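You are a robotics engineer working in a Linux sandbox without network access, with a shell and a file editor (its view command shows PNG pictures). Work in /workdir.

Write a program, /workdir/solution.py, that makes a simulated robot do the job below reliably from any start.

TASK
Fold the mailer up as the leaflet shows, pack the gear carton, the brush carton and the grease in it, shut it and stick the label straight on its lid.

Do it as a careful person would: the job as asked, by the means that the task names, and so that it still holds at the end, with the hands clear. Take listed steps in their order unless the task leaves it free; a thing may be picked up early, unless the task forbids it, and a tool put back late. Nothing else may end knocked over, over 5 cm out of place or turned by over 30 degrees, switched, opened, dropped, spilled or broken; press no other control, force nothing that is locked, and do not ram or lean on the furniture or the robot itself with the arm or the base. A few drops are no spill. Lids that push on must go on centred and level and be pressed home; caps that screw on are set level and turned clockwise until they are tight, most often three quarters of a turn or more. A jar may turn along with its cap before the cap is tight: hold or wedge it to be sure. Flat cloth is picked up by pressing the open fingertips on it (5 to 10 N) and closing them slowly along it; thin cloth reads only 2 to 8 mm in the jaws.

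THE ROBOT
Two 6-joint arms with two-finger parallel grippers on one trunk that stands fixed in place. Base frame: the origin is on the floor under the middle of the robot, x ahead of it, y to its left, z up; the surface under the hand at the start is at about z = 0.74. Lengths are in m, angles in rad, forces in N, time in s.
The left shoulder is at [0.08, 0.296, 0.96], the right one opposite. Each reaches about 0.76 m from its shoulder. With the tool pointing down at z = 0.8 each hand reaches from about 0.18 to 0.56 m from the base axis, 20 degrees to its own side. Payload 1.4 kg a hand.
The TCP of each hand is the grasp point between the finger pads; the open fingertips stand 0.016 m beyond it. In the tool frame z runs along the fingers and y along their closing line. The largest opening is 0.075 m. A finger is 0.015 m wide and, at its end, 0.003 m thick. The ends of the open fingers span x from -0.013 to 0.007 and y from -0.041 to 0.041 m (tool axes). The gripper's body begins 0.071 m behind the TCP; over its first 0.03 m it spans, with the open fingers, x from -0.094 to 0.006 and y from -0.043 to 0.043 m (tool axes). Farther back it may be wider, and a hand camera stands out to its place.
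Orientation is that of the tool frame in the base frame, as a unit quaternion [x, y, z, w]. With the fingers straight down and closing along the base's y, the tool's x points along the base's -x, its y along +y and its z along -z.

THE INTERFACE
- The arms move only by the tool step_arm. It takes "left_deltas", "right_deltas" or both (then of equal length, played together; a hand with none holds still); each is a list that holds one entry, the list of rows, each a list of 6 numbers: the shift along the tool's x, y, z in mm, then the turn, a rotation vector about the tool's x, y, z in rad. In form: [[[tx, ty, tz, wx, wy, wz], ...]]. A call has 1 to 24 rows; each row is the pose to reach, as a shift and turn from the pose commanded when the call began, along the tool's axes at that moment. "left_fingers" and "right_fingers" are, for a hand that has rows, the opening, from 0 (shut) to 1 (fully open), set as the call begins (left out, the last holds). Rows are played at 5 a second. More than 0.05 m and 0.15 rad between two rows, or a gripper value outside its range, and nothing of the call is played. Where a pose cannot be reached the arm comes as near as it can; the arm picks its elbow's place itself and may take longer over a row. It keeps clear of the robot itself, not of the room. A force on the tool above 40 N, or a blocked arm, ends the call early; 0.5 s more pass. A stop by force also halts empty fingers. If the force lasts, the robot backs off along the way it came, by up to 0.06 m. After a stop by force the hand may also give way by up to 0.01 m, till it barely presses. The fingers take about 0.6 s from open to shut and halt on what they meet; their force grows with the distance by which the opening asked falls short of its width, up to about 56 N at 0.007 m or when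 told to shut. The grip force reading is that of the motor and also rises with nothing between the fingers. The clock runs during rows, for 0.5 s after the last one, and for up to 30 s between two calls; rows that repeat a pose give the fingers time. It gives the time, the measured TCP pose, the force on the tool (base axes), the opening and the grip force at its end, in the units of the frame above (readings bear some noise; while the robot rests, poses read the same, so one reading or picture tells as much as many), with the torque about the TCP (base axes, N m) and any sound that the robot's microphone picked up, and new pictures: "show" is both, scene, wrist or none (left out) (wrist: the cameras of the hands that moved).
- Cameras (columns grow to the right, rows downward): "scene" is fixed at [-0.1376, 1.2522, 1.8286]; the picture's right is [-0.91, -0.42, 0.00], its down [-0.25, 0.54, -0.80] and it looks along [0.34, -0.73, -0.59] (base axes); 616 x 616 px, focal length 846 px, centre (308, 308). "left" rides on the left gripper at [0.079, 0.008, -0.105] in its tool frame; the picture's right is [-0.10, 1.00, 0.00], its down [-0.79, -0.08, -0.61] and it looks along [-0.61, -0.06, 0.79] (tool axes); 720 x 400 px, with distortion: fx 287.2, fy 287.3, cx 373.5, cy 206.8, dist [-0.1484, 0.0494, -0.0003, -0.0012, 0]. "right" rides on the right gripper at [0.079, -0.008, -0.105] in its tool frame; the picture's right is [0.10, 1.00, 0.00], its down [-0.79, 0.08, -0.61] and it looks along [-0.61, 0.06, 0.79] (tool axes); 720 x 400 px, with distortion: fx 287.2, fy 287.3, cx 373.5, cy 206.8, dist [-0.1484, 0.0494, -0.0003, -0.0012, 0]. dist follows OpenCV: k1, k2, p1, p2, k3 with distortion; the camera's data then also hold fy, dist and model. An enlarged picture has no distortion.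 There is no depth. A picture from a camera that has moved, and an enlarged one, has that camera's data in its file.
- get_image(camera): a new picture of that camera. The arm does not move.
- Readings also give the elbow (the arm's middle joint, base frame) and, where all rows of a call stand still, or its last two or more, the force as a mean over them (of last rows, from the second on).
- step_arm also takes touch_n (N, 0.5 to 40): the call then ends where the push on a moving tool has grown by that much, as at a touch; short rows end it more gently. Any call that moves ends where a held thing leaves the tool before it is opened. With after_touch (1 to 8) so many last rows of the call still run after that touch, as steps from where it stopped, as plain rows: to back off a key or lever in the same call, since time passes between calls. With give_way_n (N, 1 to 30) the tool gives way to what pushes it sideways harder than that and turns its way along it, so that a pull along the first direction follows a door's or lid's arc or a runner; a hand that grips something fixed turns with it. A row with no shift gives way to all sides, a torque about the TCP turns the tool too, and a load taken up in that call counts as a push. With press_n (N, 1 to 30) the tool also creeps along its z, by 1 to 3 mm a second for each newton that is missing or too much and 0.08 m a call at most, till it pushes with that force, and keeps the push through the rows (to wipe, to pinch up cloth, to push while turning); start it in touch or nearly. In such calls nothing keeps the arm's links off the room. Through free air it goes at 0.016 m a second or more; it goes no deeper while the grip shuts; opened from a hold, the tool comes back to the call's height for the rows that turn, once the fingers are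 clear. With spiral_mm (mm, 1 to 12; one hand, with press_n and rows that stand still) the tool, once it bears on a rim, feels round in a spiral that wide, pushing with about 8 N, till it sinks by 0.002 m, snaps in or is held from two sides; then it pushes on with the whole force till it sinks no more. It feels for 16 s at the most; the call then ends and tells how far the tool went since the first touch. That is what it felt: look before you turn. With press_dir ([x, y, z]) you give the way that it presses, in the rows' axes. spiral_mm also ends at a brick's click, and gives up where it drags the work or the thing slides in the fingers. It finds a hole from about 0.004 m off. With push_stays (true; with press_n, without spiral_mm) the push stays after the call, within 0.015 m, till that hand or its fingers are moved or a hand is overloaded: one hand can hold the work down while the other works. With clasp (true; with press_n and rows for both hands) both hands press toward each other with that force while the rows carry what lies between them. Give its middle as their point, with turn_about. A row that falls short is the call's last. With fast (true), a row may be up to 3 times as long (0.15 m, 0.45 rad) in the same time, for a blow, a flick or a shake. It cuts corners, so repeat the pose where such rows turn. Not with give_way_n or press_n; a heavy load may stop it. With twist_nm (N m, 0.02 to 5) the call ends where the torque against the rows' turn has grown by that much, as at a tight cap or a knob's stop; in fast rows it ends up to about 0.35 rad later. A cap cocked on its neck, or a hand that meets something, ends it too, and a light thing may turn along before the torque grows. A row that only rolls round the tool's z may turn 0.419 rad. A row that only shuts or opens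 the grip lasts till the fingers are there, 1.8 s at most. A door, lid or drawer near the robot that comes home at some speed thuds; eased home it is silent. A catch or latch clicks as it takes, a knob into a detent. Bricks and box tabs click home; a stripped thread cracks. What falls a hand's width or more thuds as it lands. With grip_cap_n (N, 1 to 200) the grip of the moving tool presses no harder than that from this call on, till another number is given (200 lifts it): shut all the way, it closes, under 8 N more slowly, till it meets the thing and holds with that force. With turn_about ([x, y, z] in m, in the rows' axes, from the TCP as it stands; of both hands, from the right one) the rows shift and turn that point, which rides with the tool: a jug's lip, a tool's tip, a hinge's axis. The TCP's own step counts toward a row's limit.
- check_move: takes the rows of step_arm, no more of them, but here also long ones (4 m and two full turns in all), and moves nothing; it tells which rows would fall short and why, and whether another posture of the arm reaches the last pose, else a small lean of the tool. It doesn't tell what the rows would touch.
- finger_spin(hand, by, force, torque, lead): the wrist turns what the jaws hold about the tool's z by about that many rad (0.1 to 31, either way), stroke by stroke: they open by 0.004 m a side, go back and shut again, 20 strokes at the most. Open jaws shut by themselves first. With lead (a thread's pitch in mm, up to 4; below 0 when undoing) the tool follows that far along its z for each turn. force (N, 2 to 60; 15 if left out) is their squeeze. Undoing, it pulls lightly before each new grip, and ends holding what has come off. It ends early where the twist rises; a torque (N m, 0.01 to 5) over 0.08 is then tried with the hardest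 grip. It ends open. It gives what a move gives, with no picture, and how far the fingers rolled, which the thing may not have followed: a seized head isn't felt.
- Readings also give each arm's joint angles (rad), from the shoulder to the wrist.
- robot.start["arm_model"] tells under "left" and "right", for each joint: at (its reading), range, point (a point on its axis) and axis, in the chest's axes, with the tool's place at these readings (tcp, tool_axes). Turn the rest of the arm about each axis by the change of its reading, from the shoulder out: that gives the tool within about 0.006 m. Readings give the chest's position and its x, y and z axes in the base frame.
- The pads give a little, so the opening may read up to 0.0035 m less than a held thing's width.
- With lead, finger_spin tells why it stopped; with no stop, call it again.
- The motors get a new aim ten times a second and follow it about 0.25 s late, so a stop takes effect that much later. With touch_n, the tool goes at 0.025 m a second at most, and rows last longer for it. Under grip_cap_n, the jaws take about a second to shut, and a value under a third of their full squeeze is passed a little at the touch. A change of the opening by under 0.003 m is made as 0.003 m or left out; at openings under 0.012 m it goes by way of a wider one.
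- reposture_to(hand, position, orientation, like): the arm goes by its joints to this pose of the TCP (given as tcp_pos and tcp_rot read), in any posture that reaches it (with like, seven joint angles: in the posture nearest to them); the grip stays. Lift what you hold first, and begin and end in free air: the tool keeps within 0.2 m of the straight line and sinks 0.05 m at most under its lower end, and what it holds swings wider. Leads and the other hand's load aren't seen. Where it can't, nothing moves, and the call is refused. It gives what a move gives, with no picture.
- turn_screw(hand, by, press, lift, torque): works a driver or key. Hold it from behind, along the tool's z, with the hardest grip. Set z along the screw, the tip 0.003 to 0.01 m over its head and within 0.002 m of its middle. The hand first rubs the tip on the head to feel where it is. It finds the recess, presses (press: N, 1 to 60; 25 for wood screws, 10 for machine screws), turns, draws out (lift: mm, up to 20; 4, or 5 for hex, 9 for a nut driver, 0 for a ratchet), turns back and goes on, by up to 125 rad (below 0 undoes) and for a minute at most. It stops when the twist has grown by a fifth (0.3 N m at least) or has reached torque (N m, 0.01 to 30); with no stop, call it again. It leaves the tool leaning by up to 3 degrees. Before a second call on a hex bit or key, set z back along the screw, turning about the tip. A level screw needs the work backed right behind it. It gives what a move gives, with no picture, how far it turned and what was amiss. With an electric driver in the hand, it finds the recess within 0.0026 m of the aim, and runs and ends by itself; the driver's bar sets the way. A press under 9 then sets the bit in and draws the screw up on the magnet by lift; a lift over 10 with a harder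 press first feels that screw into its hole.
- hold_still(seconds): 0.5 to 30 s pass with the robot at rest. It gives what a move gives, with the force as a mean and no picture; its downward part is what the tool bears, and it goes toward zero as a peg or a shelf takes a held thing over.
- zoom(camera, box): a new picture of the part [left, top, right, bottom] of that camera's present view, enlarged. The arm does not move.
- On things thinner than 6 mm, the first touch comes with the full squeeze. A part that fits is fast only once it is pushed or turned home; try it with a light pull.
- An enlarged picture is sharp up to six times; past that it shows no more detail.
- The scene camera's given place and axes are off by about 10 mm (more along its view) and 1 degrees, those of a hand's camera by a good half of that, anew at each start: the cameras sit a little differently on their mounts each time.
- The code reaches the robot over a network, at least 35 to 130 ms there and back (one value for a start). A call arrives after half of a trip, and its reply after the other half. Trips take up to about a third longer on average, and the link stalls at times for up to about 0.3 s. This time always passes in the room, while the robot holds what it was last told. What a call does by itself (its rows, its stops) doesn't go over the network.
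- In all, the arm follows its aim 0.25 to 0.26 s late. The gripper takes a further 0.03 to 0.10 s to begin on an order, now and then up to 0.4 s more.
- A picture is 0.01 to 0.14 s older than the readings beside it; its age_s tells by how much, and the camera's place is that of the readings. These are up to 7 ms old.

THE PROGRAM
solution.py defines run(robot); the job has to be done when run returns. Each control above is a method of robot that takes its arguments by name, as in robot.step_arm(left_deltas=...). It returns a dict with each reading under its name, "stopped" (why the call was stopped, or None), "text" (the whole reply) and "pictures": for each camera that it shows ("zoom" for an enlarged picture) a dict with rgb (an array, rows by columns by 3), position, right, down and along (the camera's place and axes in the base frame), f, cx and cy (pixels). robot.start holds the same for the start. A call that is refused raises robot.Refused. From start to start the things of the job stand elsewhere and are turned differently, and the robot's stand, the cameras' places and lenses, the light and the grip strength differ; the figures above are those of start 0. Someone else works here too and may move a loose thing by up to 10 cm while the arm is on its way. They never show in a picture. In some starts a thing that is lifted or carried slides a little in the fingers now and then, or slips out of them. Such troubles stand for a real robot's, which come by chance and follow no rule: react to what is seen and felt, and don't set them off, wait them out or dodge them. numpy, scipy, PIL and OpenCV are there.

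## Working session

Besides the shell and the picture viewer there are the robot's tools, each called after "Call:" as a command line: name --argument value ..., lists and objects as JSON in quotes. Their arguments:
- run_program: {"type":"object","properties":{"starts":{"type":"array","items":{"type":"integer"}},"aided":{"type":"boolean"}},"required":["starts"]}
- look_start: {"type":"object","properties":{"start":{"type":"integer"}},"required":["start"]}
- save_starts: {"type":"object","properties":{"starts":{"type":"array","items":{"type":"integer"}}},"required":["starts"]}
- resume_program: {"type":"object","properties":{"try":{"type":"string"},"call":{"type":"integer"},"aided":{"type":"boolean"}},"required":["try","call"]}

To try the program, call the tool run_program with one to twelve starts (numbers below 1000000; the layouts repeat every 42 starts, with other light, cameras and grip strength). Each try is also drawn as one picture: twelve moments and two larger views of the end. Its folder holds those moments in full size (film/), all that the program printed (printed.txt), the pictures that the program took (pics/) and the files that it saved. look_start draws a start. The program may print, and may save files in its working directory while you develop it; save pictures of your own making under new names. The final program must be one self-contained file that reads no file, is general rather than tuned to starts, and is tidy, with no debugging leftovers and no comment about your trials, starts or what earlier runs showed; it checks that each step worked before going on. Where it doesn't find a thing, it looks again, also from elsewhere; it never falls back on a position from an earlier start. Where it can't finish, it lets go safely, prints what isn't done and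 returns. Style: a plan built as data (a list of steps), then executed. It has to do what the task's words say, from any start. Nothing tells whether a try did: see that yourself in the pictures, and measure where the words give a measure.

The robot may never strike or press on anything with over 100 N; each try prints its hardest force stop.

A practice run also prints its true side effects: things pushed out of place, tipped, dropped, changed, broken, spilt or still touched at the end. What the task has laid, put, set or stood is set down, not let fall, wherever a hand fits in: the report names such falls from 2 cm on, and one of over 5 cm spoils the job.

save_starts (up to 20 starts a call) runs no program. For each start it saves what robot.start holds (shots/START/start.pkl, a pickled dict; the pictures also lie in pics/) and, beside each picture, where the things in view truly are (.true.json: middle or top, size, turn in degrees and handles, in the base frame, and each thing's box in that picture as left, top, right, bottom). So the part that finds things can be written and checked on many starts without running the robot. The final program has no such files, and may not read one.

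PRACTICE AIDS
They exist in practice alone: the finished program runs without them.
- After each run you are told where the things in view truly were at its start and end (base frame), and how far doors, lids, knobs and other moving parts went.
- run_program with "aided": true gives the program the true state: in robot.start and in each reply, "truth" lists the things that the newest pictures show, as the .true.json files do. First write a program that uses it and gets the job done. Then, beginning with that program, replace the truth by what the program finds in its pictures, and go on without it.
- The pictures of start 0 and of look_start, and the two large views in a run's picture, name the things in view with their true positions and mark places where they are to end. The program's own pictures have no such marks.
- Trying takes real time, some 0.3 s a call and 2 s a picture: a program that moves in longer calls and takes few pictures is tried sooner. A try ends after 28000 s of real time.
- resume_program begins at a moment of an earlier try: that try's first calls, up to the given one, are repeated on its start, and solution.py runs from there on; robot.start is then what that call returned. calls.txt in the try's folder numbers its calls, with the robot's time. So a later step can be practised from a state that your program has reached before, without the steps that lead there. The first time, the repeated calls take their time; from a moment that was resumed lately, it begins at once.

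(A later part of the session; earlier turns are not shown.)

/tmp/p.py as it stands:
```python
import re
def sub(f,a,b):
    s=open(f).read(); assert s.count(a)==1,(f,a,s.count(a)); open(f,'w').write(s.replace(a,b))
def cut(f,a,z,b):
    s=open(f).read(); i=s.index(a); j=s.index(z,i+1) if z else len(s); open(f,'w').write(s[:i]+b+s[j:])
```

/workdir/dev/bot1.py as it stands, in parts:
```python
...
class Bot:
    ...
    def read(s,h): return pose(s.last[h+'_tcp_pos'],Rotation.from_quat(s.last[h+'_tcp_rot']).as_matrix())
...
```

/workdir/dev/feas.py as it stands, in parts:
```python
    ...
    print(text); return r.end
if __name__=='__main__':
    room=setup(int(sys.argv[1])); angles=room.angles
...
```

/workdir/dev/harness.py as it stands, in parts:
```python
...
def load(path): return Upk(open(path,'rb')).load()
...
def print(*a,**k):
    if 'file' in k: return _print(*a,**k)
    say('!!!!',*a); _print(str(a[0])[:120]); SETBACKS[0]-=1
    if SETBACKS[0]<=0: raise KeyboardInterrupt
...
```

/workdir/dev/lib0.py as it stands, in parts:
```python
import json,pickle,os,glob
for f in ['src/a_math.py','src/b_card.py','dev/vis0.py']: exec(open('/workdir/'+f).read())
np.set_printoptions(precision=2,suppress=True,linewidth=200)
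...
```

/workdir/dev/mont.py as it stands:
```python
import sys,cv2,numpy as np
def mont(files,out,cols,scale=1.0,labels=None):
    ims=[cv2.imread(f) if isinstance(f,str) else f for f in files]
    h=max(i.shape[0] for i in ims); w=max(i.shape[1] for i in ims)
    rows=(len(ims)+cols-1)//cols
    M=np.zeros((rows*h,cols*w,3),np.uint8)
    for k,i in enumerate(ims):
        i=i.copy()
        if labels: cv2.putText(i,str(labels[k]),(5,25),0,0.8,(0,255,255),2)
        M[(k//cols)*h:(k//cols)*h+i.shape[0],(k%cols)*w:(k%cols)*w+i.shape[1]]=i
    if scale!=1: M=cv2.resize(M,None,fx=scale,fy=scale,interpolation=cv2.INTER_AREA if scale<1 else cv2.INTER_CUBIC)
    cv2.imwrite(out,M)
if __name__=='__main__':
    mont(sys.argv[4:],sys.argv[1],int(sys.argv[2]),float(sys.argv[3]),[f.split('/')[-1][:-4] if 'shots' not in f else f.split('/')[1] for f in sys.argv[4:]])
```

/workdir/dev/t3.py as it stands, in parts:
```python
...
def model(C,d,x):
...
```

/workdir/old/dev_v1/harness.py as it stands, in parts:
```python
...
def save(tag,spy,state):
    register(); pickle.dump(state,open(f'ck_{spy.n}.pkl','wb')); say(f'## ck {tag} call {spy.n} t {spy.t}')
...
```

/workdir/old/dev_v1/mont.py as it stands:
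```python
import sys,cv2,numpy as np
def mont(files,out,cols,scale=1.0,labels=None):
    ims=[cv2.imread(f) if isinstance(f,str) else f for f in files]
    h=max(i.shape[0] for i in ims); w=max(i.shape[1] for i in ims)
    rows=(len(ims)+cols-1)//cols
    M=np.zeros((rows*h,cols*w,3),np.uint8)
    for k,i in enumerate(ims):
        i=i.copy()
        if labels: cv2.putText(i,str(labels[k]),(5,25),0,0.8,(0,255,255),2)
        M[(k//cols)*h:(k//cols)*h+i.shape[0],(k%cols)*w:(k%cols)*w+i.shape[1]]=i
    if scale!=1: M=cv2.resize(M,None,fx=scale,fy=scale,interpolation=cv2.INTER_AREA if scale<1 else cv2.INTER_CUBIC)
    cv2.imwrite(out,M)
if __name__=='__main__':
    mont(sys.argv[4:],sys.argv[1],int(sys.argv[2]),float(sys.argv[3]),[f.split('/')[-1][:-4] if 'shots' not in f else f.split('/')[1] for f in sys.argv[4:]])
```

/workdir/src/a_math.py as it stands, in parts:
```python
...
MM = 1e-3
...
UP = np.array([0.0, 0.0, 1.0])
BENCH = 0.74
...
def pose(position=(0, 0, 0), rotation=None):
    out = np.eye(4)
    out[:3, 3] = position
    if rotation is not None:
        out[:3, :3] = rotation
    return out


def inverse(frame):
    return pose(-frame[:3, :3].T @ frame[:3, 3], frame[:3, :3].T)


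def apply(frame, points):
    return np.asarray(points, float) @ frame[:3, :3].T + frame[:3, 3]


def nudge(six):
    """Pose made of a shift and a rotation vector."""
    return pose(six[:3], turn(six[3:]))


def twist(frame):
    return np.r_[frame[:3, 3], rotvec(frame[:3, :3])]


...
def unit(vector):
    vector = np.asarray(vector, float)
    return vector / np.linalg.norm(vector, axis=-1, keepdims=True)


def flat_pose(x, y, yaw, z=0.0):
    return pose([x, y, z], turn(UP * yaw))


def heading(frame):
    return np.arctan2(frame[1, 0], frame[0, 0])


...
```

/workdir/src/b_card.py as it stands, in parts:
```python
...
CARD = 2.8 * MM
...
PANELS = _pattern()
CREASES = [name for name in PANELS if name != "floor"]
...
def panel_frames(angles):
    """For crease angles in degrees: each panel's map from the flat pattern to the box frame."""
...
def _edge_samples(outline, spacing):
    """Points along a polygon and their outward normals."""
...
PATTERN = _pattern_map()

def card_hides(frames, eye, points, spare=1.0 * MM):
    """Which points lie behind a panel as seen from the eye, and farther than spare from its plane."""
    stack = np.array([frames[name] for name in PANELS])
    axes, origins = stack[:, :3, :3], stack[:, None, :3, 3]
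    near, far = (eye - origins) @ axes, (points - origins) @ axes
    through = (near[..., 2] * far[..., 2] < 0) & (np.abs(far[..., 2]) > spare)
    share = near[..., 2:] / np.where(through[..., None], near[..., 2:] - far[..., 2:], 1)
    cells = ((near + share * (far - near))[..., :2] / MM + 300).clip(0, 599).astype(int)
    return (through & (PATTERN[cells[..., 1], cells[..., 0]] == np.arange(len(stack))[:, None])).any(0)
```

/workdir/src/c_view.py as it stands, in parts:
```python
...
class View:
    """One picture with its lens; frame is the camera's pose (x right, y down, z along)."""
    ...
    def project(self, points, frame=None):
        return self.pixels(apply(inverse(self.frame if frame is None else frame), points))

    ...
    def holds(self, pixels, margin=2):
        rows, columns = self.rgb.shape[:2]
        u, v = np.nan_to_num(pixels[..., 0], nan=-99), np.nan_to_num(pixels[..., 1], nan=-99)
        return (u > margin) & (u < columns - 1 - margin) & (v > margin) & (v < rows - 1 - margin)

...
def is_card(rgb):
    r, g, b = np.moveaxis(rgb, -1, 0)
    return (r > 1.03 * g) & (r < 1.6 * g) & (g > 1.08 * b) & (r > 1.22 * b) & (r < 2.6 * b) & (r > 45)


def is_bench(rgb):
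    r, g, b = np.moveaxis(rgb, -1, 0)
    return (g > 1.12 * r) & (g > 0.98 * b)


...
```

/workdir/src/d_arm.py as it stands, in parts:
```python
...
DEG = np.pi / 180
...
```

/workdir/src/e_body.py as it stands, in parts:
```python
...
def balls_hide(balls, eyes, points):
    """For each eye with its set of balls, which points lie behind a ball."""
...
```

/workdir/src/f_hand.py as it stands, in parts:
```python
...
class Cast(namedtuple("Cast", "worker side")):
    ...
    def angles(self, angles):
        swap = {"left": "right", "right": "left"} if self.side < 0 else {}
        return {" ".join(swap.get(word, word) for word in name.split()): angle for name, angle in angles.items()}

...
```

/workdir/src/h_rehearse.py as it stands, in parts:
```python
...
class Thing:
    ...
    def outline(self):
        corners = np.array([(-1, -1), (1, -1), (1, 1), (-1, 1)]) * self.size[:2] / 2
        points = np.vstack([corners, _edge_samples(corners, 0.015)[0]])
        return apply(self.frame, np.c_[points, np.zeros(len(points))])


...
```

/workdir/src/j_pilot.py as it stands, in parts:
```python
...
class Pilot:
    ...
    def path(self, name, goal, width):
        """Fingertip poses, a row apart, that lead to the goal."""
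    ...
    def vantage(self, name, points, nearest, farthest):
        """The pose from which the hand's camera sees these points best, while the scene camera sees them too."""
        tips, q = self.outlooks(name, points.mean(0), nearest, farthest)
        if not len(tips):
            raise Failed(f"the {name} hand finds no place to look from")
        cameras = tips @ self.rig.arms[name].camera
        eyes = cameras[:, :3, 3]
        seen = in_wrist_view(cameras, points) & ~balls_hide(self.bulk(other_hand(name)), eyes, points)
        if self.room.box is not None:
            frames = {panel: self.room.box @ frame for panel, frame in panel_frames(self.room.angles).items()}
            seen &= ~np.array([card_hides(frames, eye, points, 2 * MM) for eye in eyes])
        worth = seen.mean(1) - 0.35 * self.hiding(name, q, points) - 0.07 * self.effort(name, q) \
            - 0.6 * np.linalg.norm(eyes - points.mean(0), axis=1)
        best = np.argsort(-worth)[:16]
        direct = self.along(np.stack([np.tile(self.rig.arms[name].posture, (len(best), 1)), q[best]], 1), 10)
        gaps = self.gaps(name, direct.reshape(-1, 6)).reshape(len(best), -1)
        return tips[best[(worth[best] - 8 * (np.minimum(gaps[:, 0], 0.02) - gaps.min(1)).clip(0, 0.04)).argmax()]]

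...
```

```bash
cd /workdir; cat dev/lib.py dev/truth.py; cat > dev/data.py <<'E'
exec(open('/workdir/dev/lib.py').read())
import glob,json,pickle
from PIL import Image
def records(run):
    d=f'/workdir/runs/{run}'; out=[]
    calls=[int(l.split()[0]) for l in open(d+'/calls.txt') if l.split()[-1] in('get_image','zoom')]
    files=sorted([f for f in glob.glob(d+'/pics/*.png') if not os.path.basename(f).startswith('000')],key=lambda f:int(os.path.basename(f).split('_')[0]))
    fn=dict(zip(calls[-len(files):],files))
    with open(d+'/records.pkl','rb') as f:
        try:
            while 1:
                r=pickle.load(f); r['run']=run
                for v in r['views']: v['file']=fn[v['call']]
                out.append(r)
        except EOFError: pass
    return out
def view_of(v):
    p=json.load(open(v['file'][:-4]+'.json')); p['rgb']=np.array(Image.open(v['file']).convert('RGB')); w=View(p); w.frame=v['frame']; w.camera=v['camera']; return w
def overlay(view,box,angles,colour=(0,255,255),img=None,k=1):
    img=cv2.resize(view.rgb,None,fx=k,fy=k,interpolation=cv2.INTER_CUBIC) if img is None else img
    fr={n:box@f for n,f in panel_frames(angles).items()}
    for n,(*_,o) in PANELS.items():
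        p,_=_edge_samples(o,2.5); P=apply(fr[n],np.c_[p*MM,0*p[:,0]]); P=P[~card_hides(fr,view.frame[:3,3],P,2*MM)]
        for u in view.project(P):
            if np.isfinite(u).all(): cv2.circle(img,(int((u[0]+.5)*k),int((u[1]+.5)*k)),0,colour,-1)
    return img
def sheet(imgs,cols,path,h=400):
    imgs=[cv2.resize(i,None,fx=h/i.shape[0],fy=h/i.shape[0],interpolation=cv2.INTER_AREA) if i.shape[0]!=h else i for i in imgs]
    rows=[np.hstack(imgs[i:i+cols]) for i in range(0,len(imgs),cols)]; w=max(r.shape[1] for r in rows)
    Image.fromarray(np.vstack([np.pad(r,((0,0),(0,w-r.shape[1]),(0,0))) for r in rows])).save(path)
E
cat > /tmp/v.py <<'E'
exec(open('/workdir/dev/data.py').read())
R=[r for r in records('069_start5') if r['kind']=='measure']
print(len(R)); print([(i,r['n'],len(r['views']),','.join(r['creases'])[:12]) for i,r in enumerate(R)])
ims=[]
for i in (9,16,25):
    r=R[i]
    for v in (r['views']*2)[:3]: ims.append(view_of(v).rgb)
sheet(ims,3,'/tmp/m.png',340)
E
python3 /tmp/v.py
```

```text
import os; os.environ['OMP_NUM_THREADS']='1'; os.environ['OPENBLAS_NUM_THREADS']='1'
import json,pickle,glob,sys
sys.path.insert(0,'/workdir/dev')
from mont import mont
for f in sorted(glob.glob('/workdir/src/*.py')): exec(compile(open(f).read(),f,'exec'))
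exec(open('/workdir/dev/truth.py').read())

import json,pickle,os
np.set_printoptions(precision=2,suppress=True,linewidth=200)
def true_things(s):
    th={}
    for c in ['scene','left','right']:
        for t in json.load(open(f'/workdir/shots/{s%42}/pics/000_{c}.true.json'))['things']: th[t['name']]=t
    return th
NAMES={'mailer front wall':'front','mailer back wall':'back','mailer lid':'lid','mailer tuck flap':'tuck'}
for s_ in('left','right'):
    for a_,b_ in(('front ear',)*2,('back ear',)*2,('outer wall','outer'),('wall top','top'),('inner wall','inner'),('lid wing','wing')): NAMES[f'mailer {s_} {a_}']=f'{s_} {b_}'
PIV={'front':(0,-56.5),'back':(0,56.5),'lid':(0,114.5),'tuck':(0,224.2)}
for g_,s_ in((1,'right'),(-1,'left')):
    for n_,p_ in {'front ear':(90,-86.2),'back ear':(90,86.15),'outer':(93.2,0),'top':(151.3,0),'inner':(158.1,0),'wing':(82.2,167.7)}.items(): PIV[s_+' '+n_]=(g_*p_[0],p_[1])
def true_box(th):
    A=[(0,0)];B=[th['mailer']['centre'][:2]]
    for n,t in th.items():
        if n in NAMES: A.append(PIV[NAMES[n]]);B.append(t['pivot'][:2])
    A=np.array(A)*MM;B=np.array(B); a=A-A.mean(0);b=B-B.mean(0)
    yaw=np.arctan2((a[:,0]*b[:,1]-a[:,1]*b[:,0]).sum(),(a*b).sum())
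    T=flat_pose(0,0,yaw,0.7414); T[:2,3]=B.mean(0)-T[:2,:2]@A.mean(0); return T
def draw_rim(view,frame,S=2):
    im=cv2.resize(view.rgb[...,::-1],None,fx=S,fy=S,interpolation=cv2.INTER_CUBIC)
    for p in view.project(RIM_POINTS,frame):
        if np.isfinite(p).all() and abs(p).max()<3000: cv2.circle(im,tuple(np.round(((p+.5)*S-.5)*16).astype(int)),12,(255,0,255),-1,cv2.LINE_AA,4)
    return im
48
[(0, 19, 2, ''), (1, 33, 3, ''), (2, 51, 3, 'front'), (3, 69, 3, 'front'), (4, 76, 3, ''), (5, 84, 2, ''), (6, 105, 3, 'back'), (7, 113, 2, ''), (8, 134, 3, 'front'), (9, 140, 2, ''), (10, 157, 3, 'back'), (11, 162, 2, ''), (12, 170, 3, ''), (13, 182, 3, 'right front '), (14, 195, 3, 'right back e'), (15, 203, 2, ''), (16, 214, 3, ''), (17, 226, 3, 'left front e'), (18, 237, 3, 'left back ea'), (19, 245, 3, ''), (20, 258, 3, 'left outer'), (21, 266, 3, 'back'), (22, 298, 3, 'left outer,l'), (23, 308, 2, ''), (24, 317, 3, ''), (25, 332, 3, 'right outer'), (26, 373, 3, 'right outer,'), (27, 384, 2, ''), (28, 396, 3, ''), (29, 460, 2, ''), (30, 470, 3, ''), (31, 476, 3, ''), (32, 483, 2, ''), (33, 491, 3, ''), (34, 501, 3, 'right wing'), (35, 511, 2, ''), (36, 519, 3, ''), (37, 531, 3, 'left wing'), (38, 539, 3, 'tuck'), (39, 550, 2, 'lid'), (40, 553, 2, ''), (41, 565, 3, 'tuck'), (42, 576, 3, 'lid,tuck'), (43, 586, 2, 'lid,tuck'), (44, 589, 2, ''), (45, 598, 2, ''), (46, 601, 2, ''), (47, 641, 2, 'lid')]
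```

View /tmp/m.png

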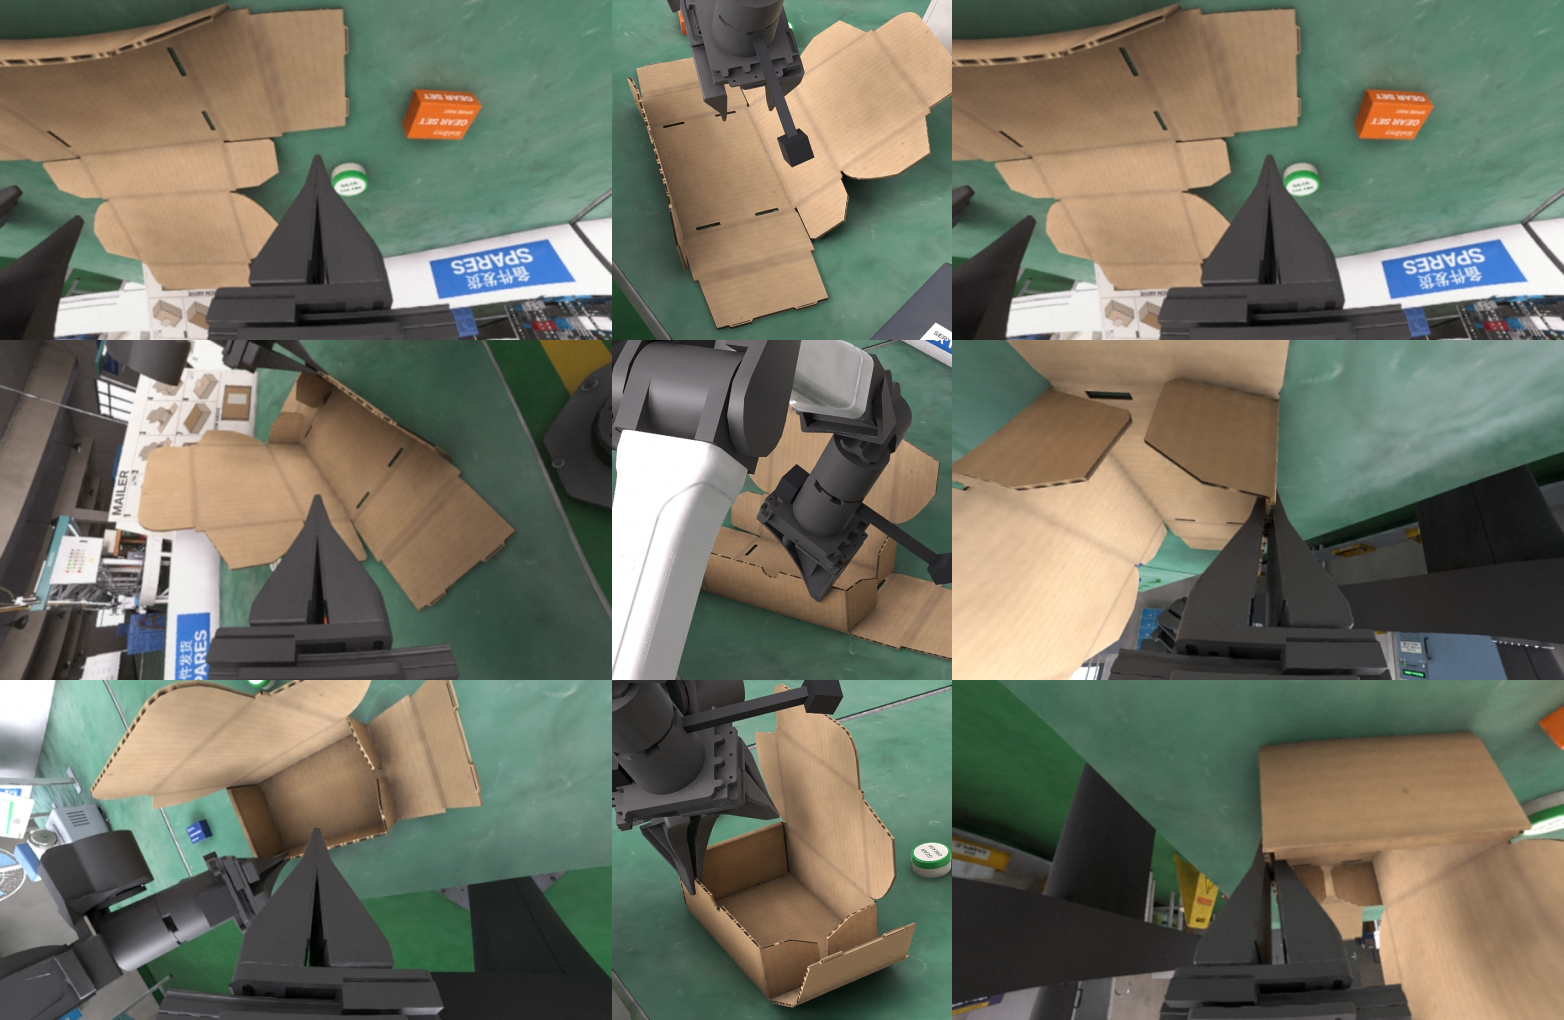

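```bash
cd /workdir; grep -n "card_hides" src/*.py | cut -c1-120; cat > /tmp/e.py <<'E'
exec(open('/tmp/p.py').read())
cut('src/b_card.py','def card_hides',None,'''def panel_stack(angles):
    return np.array(list(panel_frames(angles).values()))


def card_hits(stack, eye, points):
    """The first panel on the line of sight through each point (-1 for none), and how far behind the point it is."""
    axes = stack[:, :3, :3].astype(np.float32)
    rays = (points - eye).astype(np.float32)
    near, along = (eye - stack[:, None, :3, 3]).astype(np.float32) @ axes, rays @ axes
    share = -near[..., 2] / np.where(np.abs(along[..., 2]) < 1e-6, 1e-6, along[..., 2])
    columns, rows = (((near[..., k] + share * along[..., k]) * 1000 + 300).clip(0, 599).astype(int) for k in (0, 1))
    share[(share <= 0) | (PATTERN[rows, columns] != np.arange(len(stack))[:, None])] = 99
    first = share.min(0)
    return np.where(first < 99, share.argmin(0), -1), (first - 1) * np.linalg.norm(rays, axis=1)
''')
sub('src/j_pilot.py','''            frames = {panel: self.room.box @ frame for panel, frame in panel_frames(self.room.angles).items()}
            seen &= ~np.array([card_hides(frames, eye, points, 2 * MM) for eye in eyes])''','''            stack = self.room.box @ panel_stack(self.room.angles)
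            seen &= np.array([card_hits(stack, eye, points)[1] > -3 * MM for eye in eyes])''')
E
python3 /tmp/e.py; cat > src/l_fit.py <<'E'


# ---------------------------------------------------------------- measuring the half-folded mailer

def _panel_edges(spacing=5.0):
    """Points all round every panel of the flat pattern: the panel's number, the point, the edge's direction."""
    samples = [_edge_samples(outline, spacing) for *_, outline in PANELS.values()]
    points, normals = (np.pad(np.vstack(part), ((0, 0), (0, 1))) for part in zip(*samples))
    return np.repeat(np.arange(len(PANELS)), [len(p) for p, _ in samples]), points * MM, np.cross(UP, normals)


def _swings(crease, panel):
    return panel is not None and (panel == crease or _swings(crease, PANELS[panel][0]))


EDGE_PANELS, EDGE_POINTS, EDGE_WAYS = _panel_edges()
SWINGS = np.array([[_swings(crease, panel) for panel in PANELS] for crease in CREASES])
HINGES = np.array([[np.r_[PANELS[crease][1], 0] * MM, np.r_[PANELS[crease][2], 0]] for crease in CREASES])

# The edges that a picture should show. Where the card ends against something else, the normal points out of it.
Edges = namedtuple("Edges", "panels points pixels normals outline scale")


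class Sighting:
    """A picture of the mailer, with the balls of the arms as they then stood."""

    def __init__(self, view, balls, doubt):
        self.view, self.doubt = view, doubt
        eye = view.frame[:3, 3]
        self.balls = balls[np.linalg.norm(balls[:, :3] - eye, axis=1) > balls[:, 3] + 0.015] - [0, 0, 0, 0.002]
        rgb = view.smooth
        light = np.log(rgb[..., 0] + rgb[..., 1] + 40)
        gy, gx = np.gradient(light)
        self.tensor = cv2.GaussianBlur(np.dstack([gx * gx, 2 * gx * gy, gy * gy]), (0, 0), 1.1)
        dark = (rgb.max(-1) < 95) & (np.ptp(rgb, axis=-1) < 0.22 * rgb.max(-1) + 4)
        self.layers = np.dstack([rgb[..., 0] - rgb[..., 1], is_card(rgb), is_bench(rgb) & ~dark, dark]).astype(np.float32)

    def edges(self, box, stack, chosen):
        """The chosen edge points that lie in the open, for the mailer at this pose."""
        view, camera = self.view, inverse(box) @ self.view.frame
        eye, frames = camera[:3, 3], stack[EDGE_PANELS[chosen]]
        points = np.einsum("nij,nj->ni", frames[:, :3, :3], EDGE_POINTS[chosen]) + frames[:, :3, 3]
        sight = unit(points - eye)
        across = np.cross(sight, np.einsum("nij,nj->ni", frames[:, :3, :3], EDGE_WAYS[chosen]))
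        keep = view.holds(view.project(points, camera), 4) & (np.linalg.norm(across, axis=1) > 0.3)
        keep &= card_hits(stack, eye, points)[1] > -2.5 * MM
        keep[keep] = ~balls_hide(self.balls[None], view.frame[None, :3, 3], apply(box, points[keep]))[0]
        panels, points, across, faces = EDGE_PANELS[chosen][keep], points[keep], unit(across[keep]), frames[keep, :3, 2]
        beside = points + np.array([1.5, 4, -1.5, -4])[:, None, None] * MM * across
        hit, behind = (part.reshape(4, -1) for part in card_hits(stack, eye, beside.reshape(-1, 3)))
        side = (hit[:2] < 0).all(0) * 1.0 - ((hit[2:] < 0).all(0) & (hit[:2] >= 0).any(0))
        bend = np.abs((stack[hit[0], :3, 2] * stack[hit[2], :3, 2]).sum(1))
        keep = (side != 0) | ((hit >= 0).all(0) & (hit[0] != hit[2]) & ((bend < 0.85) | (np.abs(behind[0] - behind[2]) > 0.012)))
        across = across * np.where(side < 0, -1, 1)[:, None]
        points = points + (np.abs(side) * np.sign((faces * across).sum(1)) * CARD / 2)[:, None] * faces
        pixels = view.project(points, camera)
        ways = view.project(points + MM * np.cross(across, sight[self.kept(sight, points, eye)]), camera) - pixels
E
python3 - <<'E'
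s=open('/workdir/src/l_fit.py').read()
s=s[:s.index('    def edges(self')]+'''    def edges(self, box, stack, chosen):
        """The chosen edge points that lie in the open, for the mailer at this pose."""
        view, camera = self.view, inverse(box) @ self.view.frame
        eye, frames = camera[:3, 3], stack[EDGE_PANELS[chosen]]
        points = np.einsum("nij,nj->ni", frames[:, :3, :3], EDGE_POINTS[chosen]) + frames[:, :3, 3]
        ways = np.einsum("nij,nj->ni", frames[:, :3, :3], EDGE_WAYS[chosen])
        across = np.cross(unit(points - eye), ways)
        keep = view.holds(view.project(points, camera), 4) & (np.linalg.norm(across, axis=1) > 0.3)
        keep &= card_hits(stack, eye, points)[1] > -2.5 * MM
        keep[keep] = ~balls_hide(self.balls[None], view.frame[None, :3, 3], apply(box, points[keep]))[0]
        panels, points, ways, across, faces = EDGE_PANELS[chosen][keep], points[keep], ways[keep], unit(across[keep]), frames[keep, :3, 2]
        beside = points + np.array([1.5, 4, -1.5, -4])[:, None, None] * MM * across
        hit, behind = (part.reshape(4, -1) for part in card_hits(stack, eye, beside.reshape(-1, 3)))
        side = (hit[:2] < 0).all(0) * 1.0 - ((hit[2:] < 0).all(0) & (hit[:2] >= 0).any(0))
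        bend = np.abs((stack[hit[0], :3, 2] * stack[hit[2], :3, 2]).sum(1))
        inner = (hit >= 0).all(0) & (hit[0] != hit[2]) & ((bend < 0.85) | (np.abs(behind[0] - behind[2]) > 0.012))
        across *= np.where(side < 0, -1, 1)[:, None]
        points += (np.abs(side) * np.sign((faces * across).sum(1)) * CARD / 2)[:, None] * faces
        pixels, ahead, out = view.project(points + MM * np.array([0 * ways, ways, across]), camera)
        normals = unit((ahead - pixels) @ [[0, 1], [-1, 0]])
        scale = ((out - pixels) * normals).sum(1)
        keep = ((side != 0) | inner) & np.isfinite(scale)
        return Edges(*(part[keep] for part in (panels, points, pixels, normals * np.sign(scale)[:, None], side != 0, np.abs(scale))))

    def match(self, edges, reach):
        """For each edge point: how many pixels off the picture shows the edge, how clearly, and its vote on the model."""
        if not len(edges.points):
            return np.zeros((3, 0))
        steps = np.arange(-reach - 3, reach + 3.01, 0.5)
        grid = (edges.pixels[:, None] + steps[:, None] * edges.normals[:, None]).astype(np.float32)
        tint, card, bench, dark = np.moveaxis(cv2.remap(self.layers, grid, None, cv2.INTER_LINEAR, None, cv2.BORDER_REPLICATE), -1, 0)
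        x, y = edges.normals.T
        energy = np.einsum("nsk,kn->ns", cv2.remap(self.tensor, grid, None, cv2.INTER_LINEAR), [x * x, x * y, y * y])
        cardless = 1 - np.maximum(card[:, 10:-2], card[:, 12:]) - dark[:, 10:-2]
        ends = (tint[:, 4:-8] - tint[:, 8:-4]).clip(0) / 22 * (np.maximum(card[:, :-12], card[:, 3:-9]) > 0.4) * (cardless > 0.4)
        folds = np.sqrt(energy[:, 6:-6].clip(0)) / 0.045 * (np.minimum(card[:, :-12], card[:, 12:]) > 0.4)
        strength = np.where(edges.outline[:, None], ends, folds)
        before, here, after = strength[:, :-2], strength[:, 1:-1], strength[:, 2:]
        peaks = np.minimum(here, 1.3) * (here >= before) * (here >= after) * (1 - 0.5 * (steps[7:-7] / reach) ** 2)
        k, best, middle = np.arange(len(peaks)), peaks.argmax(1), len(steps) // 2
        offset = steps[7:-7][best] + 0.25 * ((before - after) / np.minimum(before - 2 * here + after, -1e-3))[k, best].clip(-1, 1)
        clarity = peaks[k, best].clip(0, 1)
        hidden = (dark[:, [0, middle, -1]].max(1) > 0.5) | (card[:, 0] + bench[:, 0] < 0.3)
        vote = np.where(edges.outline, clarity - 0.45, 0.6 * (clarity - 0.5))
        return offset, clarity, np.where(bench[:, 0] > 0.5, -1.0, np.where(hidden, vote.clip(0), vote))


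class MailerFit:
    """The mailer's pose and crease angles, fitted to the edges in some pictures."""

    def __init__(self, sightings, box, angles):
        self.sightings, self.box, self.angles = sightings, box, {crease: angles.get(crease, 0.0) for crease in CREASES}
        self.expected = np.array(list(self.angles.values()))
        self.offsets = np.zeros((len(sightings), 6))

    def votes(self, angles, chosen, reach=3):
        stack = panel_stack(angles)
        return np.concatenate([sighting.match(sighting.edges(self.box @ nudge(offset), stack, chosen), reach)[2]
                               for sighting, offset in zip(self.sightings, self.offsets)])

    def refine(self, reaches, panels, leeway):
        """Gauss-Newton steps on the edges of these panels; leeway is how far each crease may be from what is expected."""
        chosen, count = panels[EDGE_PANELS], len(CREASES)
        for reach in reaches:
            stack, rows, misses, weights, spans = panel_stack(self.angles), [], [], [], []
            origins = np.einsum("cij,cj->ci", stack[1:, :3, :3], HINGES[:, 0]) + stack[1:, :3, 3]
            axes = np.einsum("cij,cj->ci", stack[1:, :3, :3], HINGES[:, 1])
            for k, (sighting, offset) in enumerate(zip(self.sightings, self.offsets)):
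                box = self.box @ nudge(offset)
                edges = sighting.edges(box, stack, chosen)
                miss, clarity, _ = sighting.match(edges, reach)
                moved = sighting.view.project(edges.points + np.eye(3)[:, None] * MM, inverse(box) @ sighting.view.frame)
                slope = np.nan_to_num(((moved - edges.pixels) * edges.normals).sum(-1).T / MM)
                torque = np.cross(edges.points, slope)
                row = np.zeros((len(miss), count + 6 + self.offsets.size))
                row[:, :count] = (torque @ axes.T + slope @ np.cross(origins, axes).T) * SWINGS.T[edges.panels] * DEG
                row[:, count:count + 6] = row[:, count + 6 + 6 * k:count + 12 + 6 * k] = np.c_[slope, torque]
                noise = np.hypot(0.5, 0.5 * edges.scale) * np.where(edges.outline, 1, 1.7)
                rows.append(row)
                misses.append(miss)
                weights.append((clarity - 0.3).clip(0) / (2 * noise) ** 2)
                spans.append(np.maximum(noise, reach / 4))
            rows, misses, weights, spans = np.vstack(rows), *map(np.concatenate, (misses, weights, spans))
            rest = twist(inverse(self.flat) @ self.box)
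            now = np.r_[np.array(list(self.angles.values())) - self.expected, rest, self.offsets.ravel()]
            doubts = [sighting.doubt * np.repeat([MM, 0.2 * DEG], 3) for sighting in self.sightings]
            firmness = np.concatenate([leeway, [0.02, 0.02, 0.5 * MM, 0.4 * DEG, 0.4 * DEG, 0.1], *doubts]) ** -2.0
            step = np.zeros(len(now))
            for _ in range(4):
                weighted = rows.T * weights / (1 + ((misses - rows @ step) / spans) ** 2) ** 2
                self.information = weighted @ rows + np.diag(firmness)
                step = np.linalg.solve(self.information, weighted @ misses - firmness * now)
            self.angles = {crease: angle + change for (crease, angle), change in zip(self.angles.items(), step)}
            self.box, self.offsets = self.box @ nudge(step[count:count + 6]), self.offsets + step[count + 6:].reshape(-1, 6)

    @property
    def flat(self):
        return flat_pose(*self.box[:2, 3], heading(self.box), BENCH + CARD / 2)

    def scan(self, crease, panels):
        """Try a crease at all angles, judging by those of these panels that it swings."""
        number = CREASES.index(crease)
        chosen = (panels & SWINGS[number])[EDGE_PANELS]
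        chosen[np.flatnonzero(chosen)[::2]] = chosen.sum() < 120
        step = 2.0 if crease == "back" else 3.0
        tried = np.arange(-12, 125, step) if "inner" not in crease else np.arange(-6, 190, 4.0)
        tried = [{crease: angle} if "inner" not in crease else {crease: 0.55 * angle, CREASES[number - 1]: 0.45 * angle} for angle in tried]
        worth = [self.votes({**self.angles, **change}, chosen, 4).sum() + 3 * (abs(change[crease] - self.expected[number]) < 12)
                 for change in tried]
        self.angles.update(tried[np.argmax(worth)])
        for name in tried[0]:
            self.expected[CREASES.index(name)] = self.angles[name]

    def solve(self, loose):
        """Fit the pose by the panels that should be as expected, then the loose creases in turn, then everything."""
        def fixed_by(creases):
            return ~SWINGS[[crease in creases for crease in CREASES]].any(0)

        loose = [crease for crease in CREASES if crease in loose and "top" not in crease]
        leeway = np.array([6.0 if crease in loose else 3.0 for crease in CREASES])
        self.refine((14, 9, 5), fixed_by(loose), leeway / 2)
        for k, crease in enumerate(loose):
            self.scan(crease, fixed_by(loose[k + 1:]))
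            self.refine((5,), fixed_by(loose[k + 1:]), leeway)
        self.refine((8, 5, 3, 3), fixed_by(()), leeway)
        return self
'''
open('/workdir/src/l_fit.py','w').write(s)
E
cat > dev/fitt.py <<'E'
exec(open('/workdir/dev/data.py').read())
import time
def short(k): return ''.join(w[0] for w in k.split()) if ' ' in k else k
def sightings(r):
    balls=np.vstack(list(r['balls'].values())).astype(float)
    return [Sighting(view_of(v),balls,1.0 if v['camera'] not in r['holders'] or len(r['views'])==2 else 2.5) for v in r['views']]
def err(r,f):
    D=inverse(r['tbox'])@f.flat; return np.r_[D[:2,3]*1e3,heading(D)/DEG]
def load_all(runs): return [r for run in runs for r in records(run) if r['kind']=='measure']
def show(r,f,path='/tmp/m.png'):
    ims=[]
    for s,o in zip(f.sightings,f.offsets):
        k=2; im=cv2.resize(s.view.rgb,None,fx=k,fy=k,interpolation=cv2.INTER_CUBIC)
        e=s.edges(f.box@nudge(o),panel_stack(f.angles),np.ones(len(EDGE_PANELS),bool)); _,_,vote=s.match(e,3)
        for u,v,ol in zip(e.pixels,vote,e.outline): cv2.circle(im,tuple(int(x) for x in (u+.5)*k),3 if ol else 2,(0,255,255) if v>0.05 else (255,0,0) if v<-0.05 else (255,255,0),-1)
        ims.append(im)
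    if path: sheet(ims,3,path,400)
    return ims
if __name__=='__main__':
    for r in load_all(sys.argv[1:]):
        S=sightings(r); t0=time.time(); f=MailerFit(S,r['box'],r['angles']).solve(r['creases']); e=err(r,f); v=f.votes(f.angles,np.ones(len(EDGE_PANELS),bool))
        print(r['run'][-2:],r['n'],f'{time.time()-t0:.1f}s',e.round(1),f'+{(v>.05).sum()} -{(v<-.05).sum()}',' '.join(f'{short(k)}={a:.0f}({r["tangles"][k]:.0f})' for k,a in f.angles.items() if k in r['tangles'] and abs(a-r['tangles'][k])>3))
E
python3 dev/fitt.py 069_start5 2>&1 | tail -50
```

```text
src/b_card.py:116:def card_hides(frames, eye, points, spare=1.0 * MM):
src/j_pilot.py:143:            seen &= ~np.array([card_hides(frames, eye, points, 2 * MM) for eye in eyes])
t5 19 0.2s [0.1 0.2 0.1] +341 -3 
t5 33 0.2s [-0.9 -0.3 -0.1] +440 -10 
t5 51 0.5s [-0.4 -0.3  0.1] +420 -12 
t5 69 0.5s [-1.   0.1 -0.1] +598 -27 
t5 76 0.2s [ 0.4 -0.2 -0.1] +522 -69 
t5 84 0.1s [1.3 0.1 0.1] +414 -6 
t5 105 0.7s [1.3 0.  0.1] +352 -19 
t5 113 0.2s [-0.7  0.3  0.2] +482 -10 
t5 134 0.5s [0.1 0.9 0.1] +567 -115 front=78(83) rfe=-1(-6) lfe=1(-6)
t5 140 0.2s [0.  0.1 0.1] +343 -38 
t5 157 0.5s [ 0.7 -0.2  0.1] +728 -139 rbe=1(-13) lbe=1(-13)
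t5 162 0.1s [ 1.1 -0.3 -0.3] +560 -62 
t5 170 0.2s [ 1.2  0.7 -0.3] +755 -78 
t5 182 0.3s [ 0.3 -0.2 -0.2] +848 -193 
t5 195 0.3s [ 1.8  1.2 -0.3] +546 -404 back=82(72) rfe=93(80) rbe=95(87)
t5 203 0.1s [-0.7  0.3  0.2] +406 -118 front=90(84)
t5 214 0.1s [ 0.8 -1.5 -0. ] +627 -78 
t5 226 0.3s [ 0.6 -1.1  0. ] +782 -112 
t5 237 0.3s [ 0.1 -0.1  0.1] +755 -104 
t5 245 0.1s [ 2.2 -0.5  0. ] +808 -130 
t5 258 0.5s [ 2.  -0.7  0. ] +827 -166 
t5 266 0.9s [ 1.7 -0.4  0.2] +926 -126 
t5 298 0.8s [ 2.1 -1.1 -0.1] +830 -90 lt=69(80) li=84(99)
t5 308 0.2s [ 3.6  0.4 -0.3] +726 -82 
t5 317 0.2s [ 1.4 -0.8  0.3] +884 -143 
t5 332 0.5s [ 0.9 -0.7 -0.1] +863 -317 rfe=80(86) ro=47(58) rt=1(30)
t5 373 0.8s [ 0.8 -0.4  0. ] +949 -82 rfe=86(90) rt=69(80) ri=86(99)
t5 384 0.2s [ 0.1  0.3 -0.2] +651 -61 
t5 396 0.2s [0.6 0.3 0.1] +652 -123 
t5 460 0.2s [-0.4  0.2  0.2] +493 -102 
t5 470 0.2s [ 0.2 -0.5  0.1] +592 -83 
t5 476 0.2s [-0.1 -0.3 -0. ] +587 -104 
t5 483 0.1s [-0.6 -0.7  0.3] +427 -43 
t5 491 0.2s [-1.2  0.2  0.4] +894 -98 
t5 501 0.6s [-0.5  0.5  0.2] +837 -123 
t5 511 0.2s [-0.2  0.2 -0.4] +573 -116 
t5 519 0.2s [-1.   0.2 -0.3] +812 -155 
t5 531 0.5s [-0.2  0.6 -0.4] +947 -120 
t5 539 0.6s [-0.5 -0.2 -0.1] +1092 -157 
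t5 550 0.5s [-0.5  0.5  0.1] +878 -95 
t5 553 0.2s [ 0.3  0.4 -0.1] +623 -34 
t5 565 0.5s [-0.9  0.1  0.2] +702 -159 
t5 576 0.9s [-0.6 -0.3  0.1] +638 -66 
t5 586 0.6s [-0.3  0.3  0.3] +537 -49 tuck=85(88)
t5 589 0.2s [-0.2  0.2  0.2] +677 -25 
t5 598 0.2s [-1.   0.7 -0.2] +620 -122 
t5 601 0.2s [-0.7  0.3 -0. ] +768 -76 
t5 641 0.4s [-1.4 -0.1  0. ] +737 -133 
```

```bash
cd /workdir; cat > /tmp/v.py <<'E'
__name__='x'
exec(open('/workdir/dev/fitt.py').read())
R={r['n']:r for r in load_all(['069_start5'])}; ims=[]
for n in (182,539):
    r=R[n]; f=MailerFit(sightings(r),r['box'],r['angles']).solve(r['creases']); ims+=show(r,f,None)
sheet(ims,3,'/tmp/m.png',400)
E
python3 /tmp/v.py
```

```text
(no output)
```

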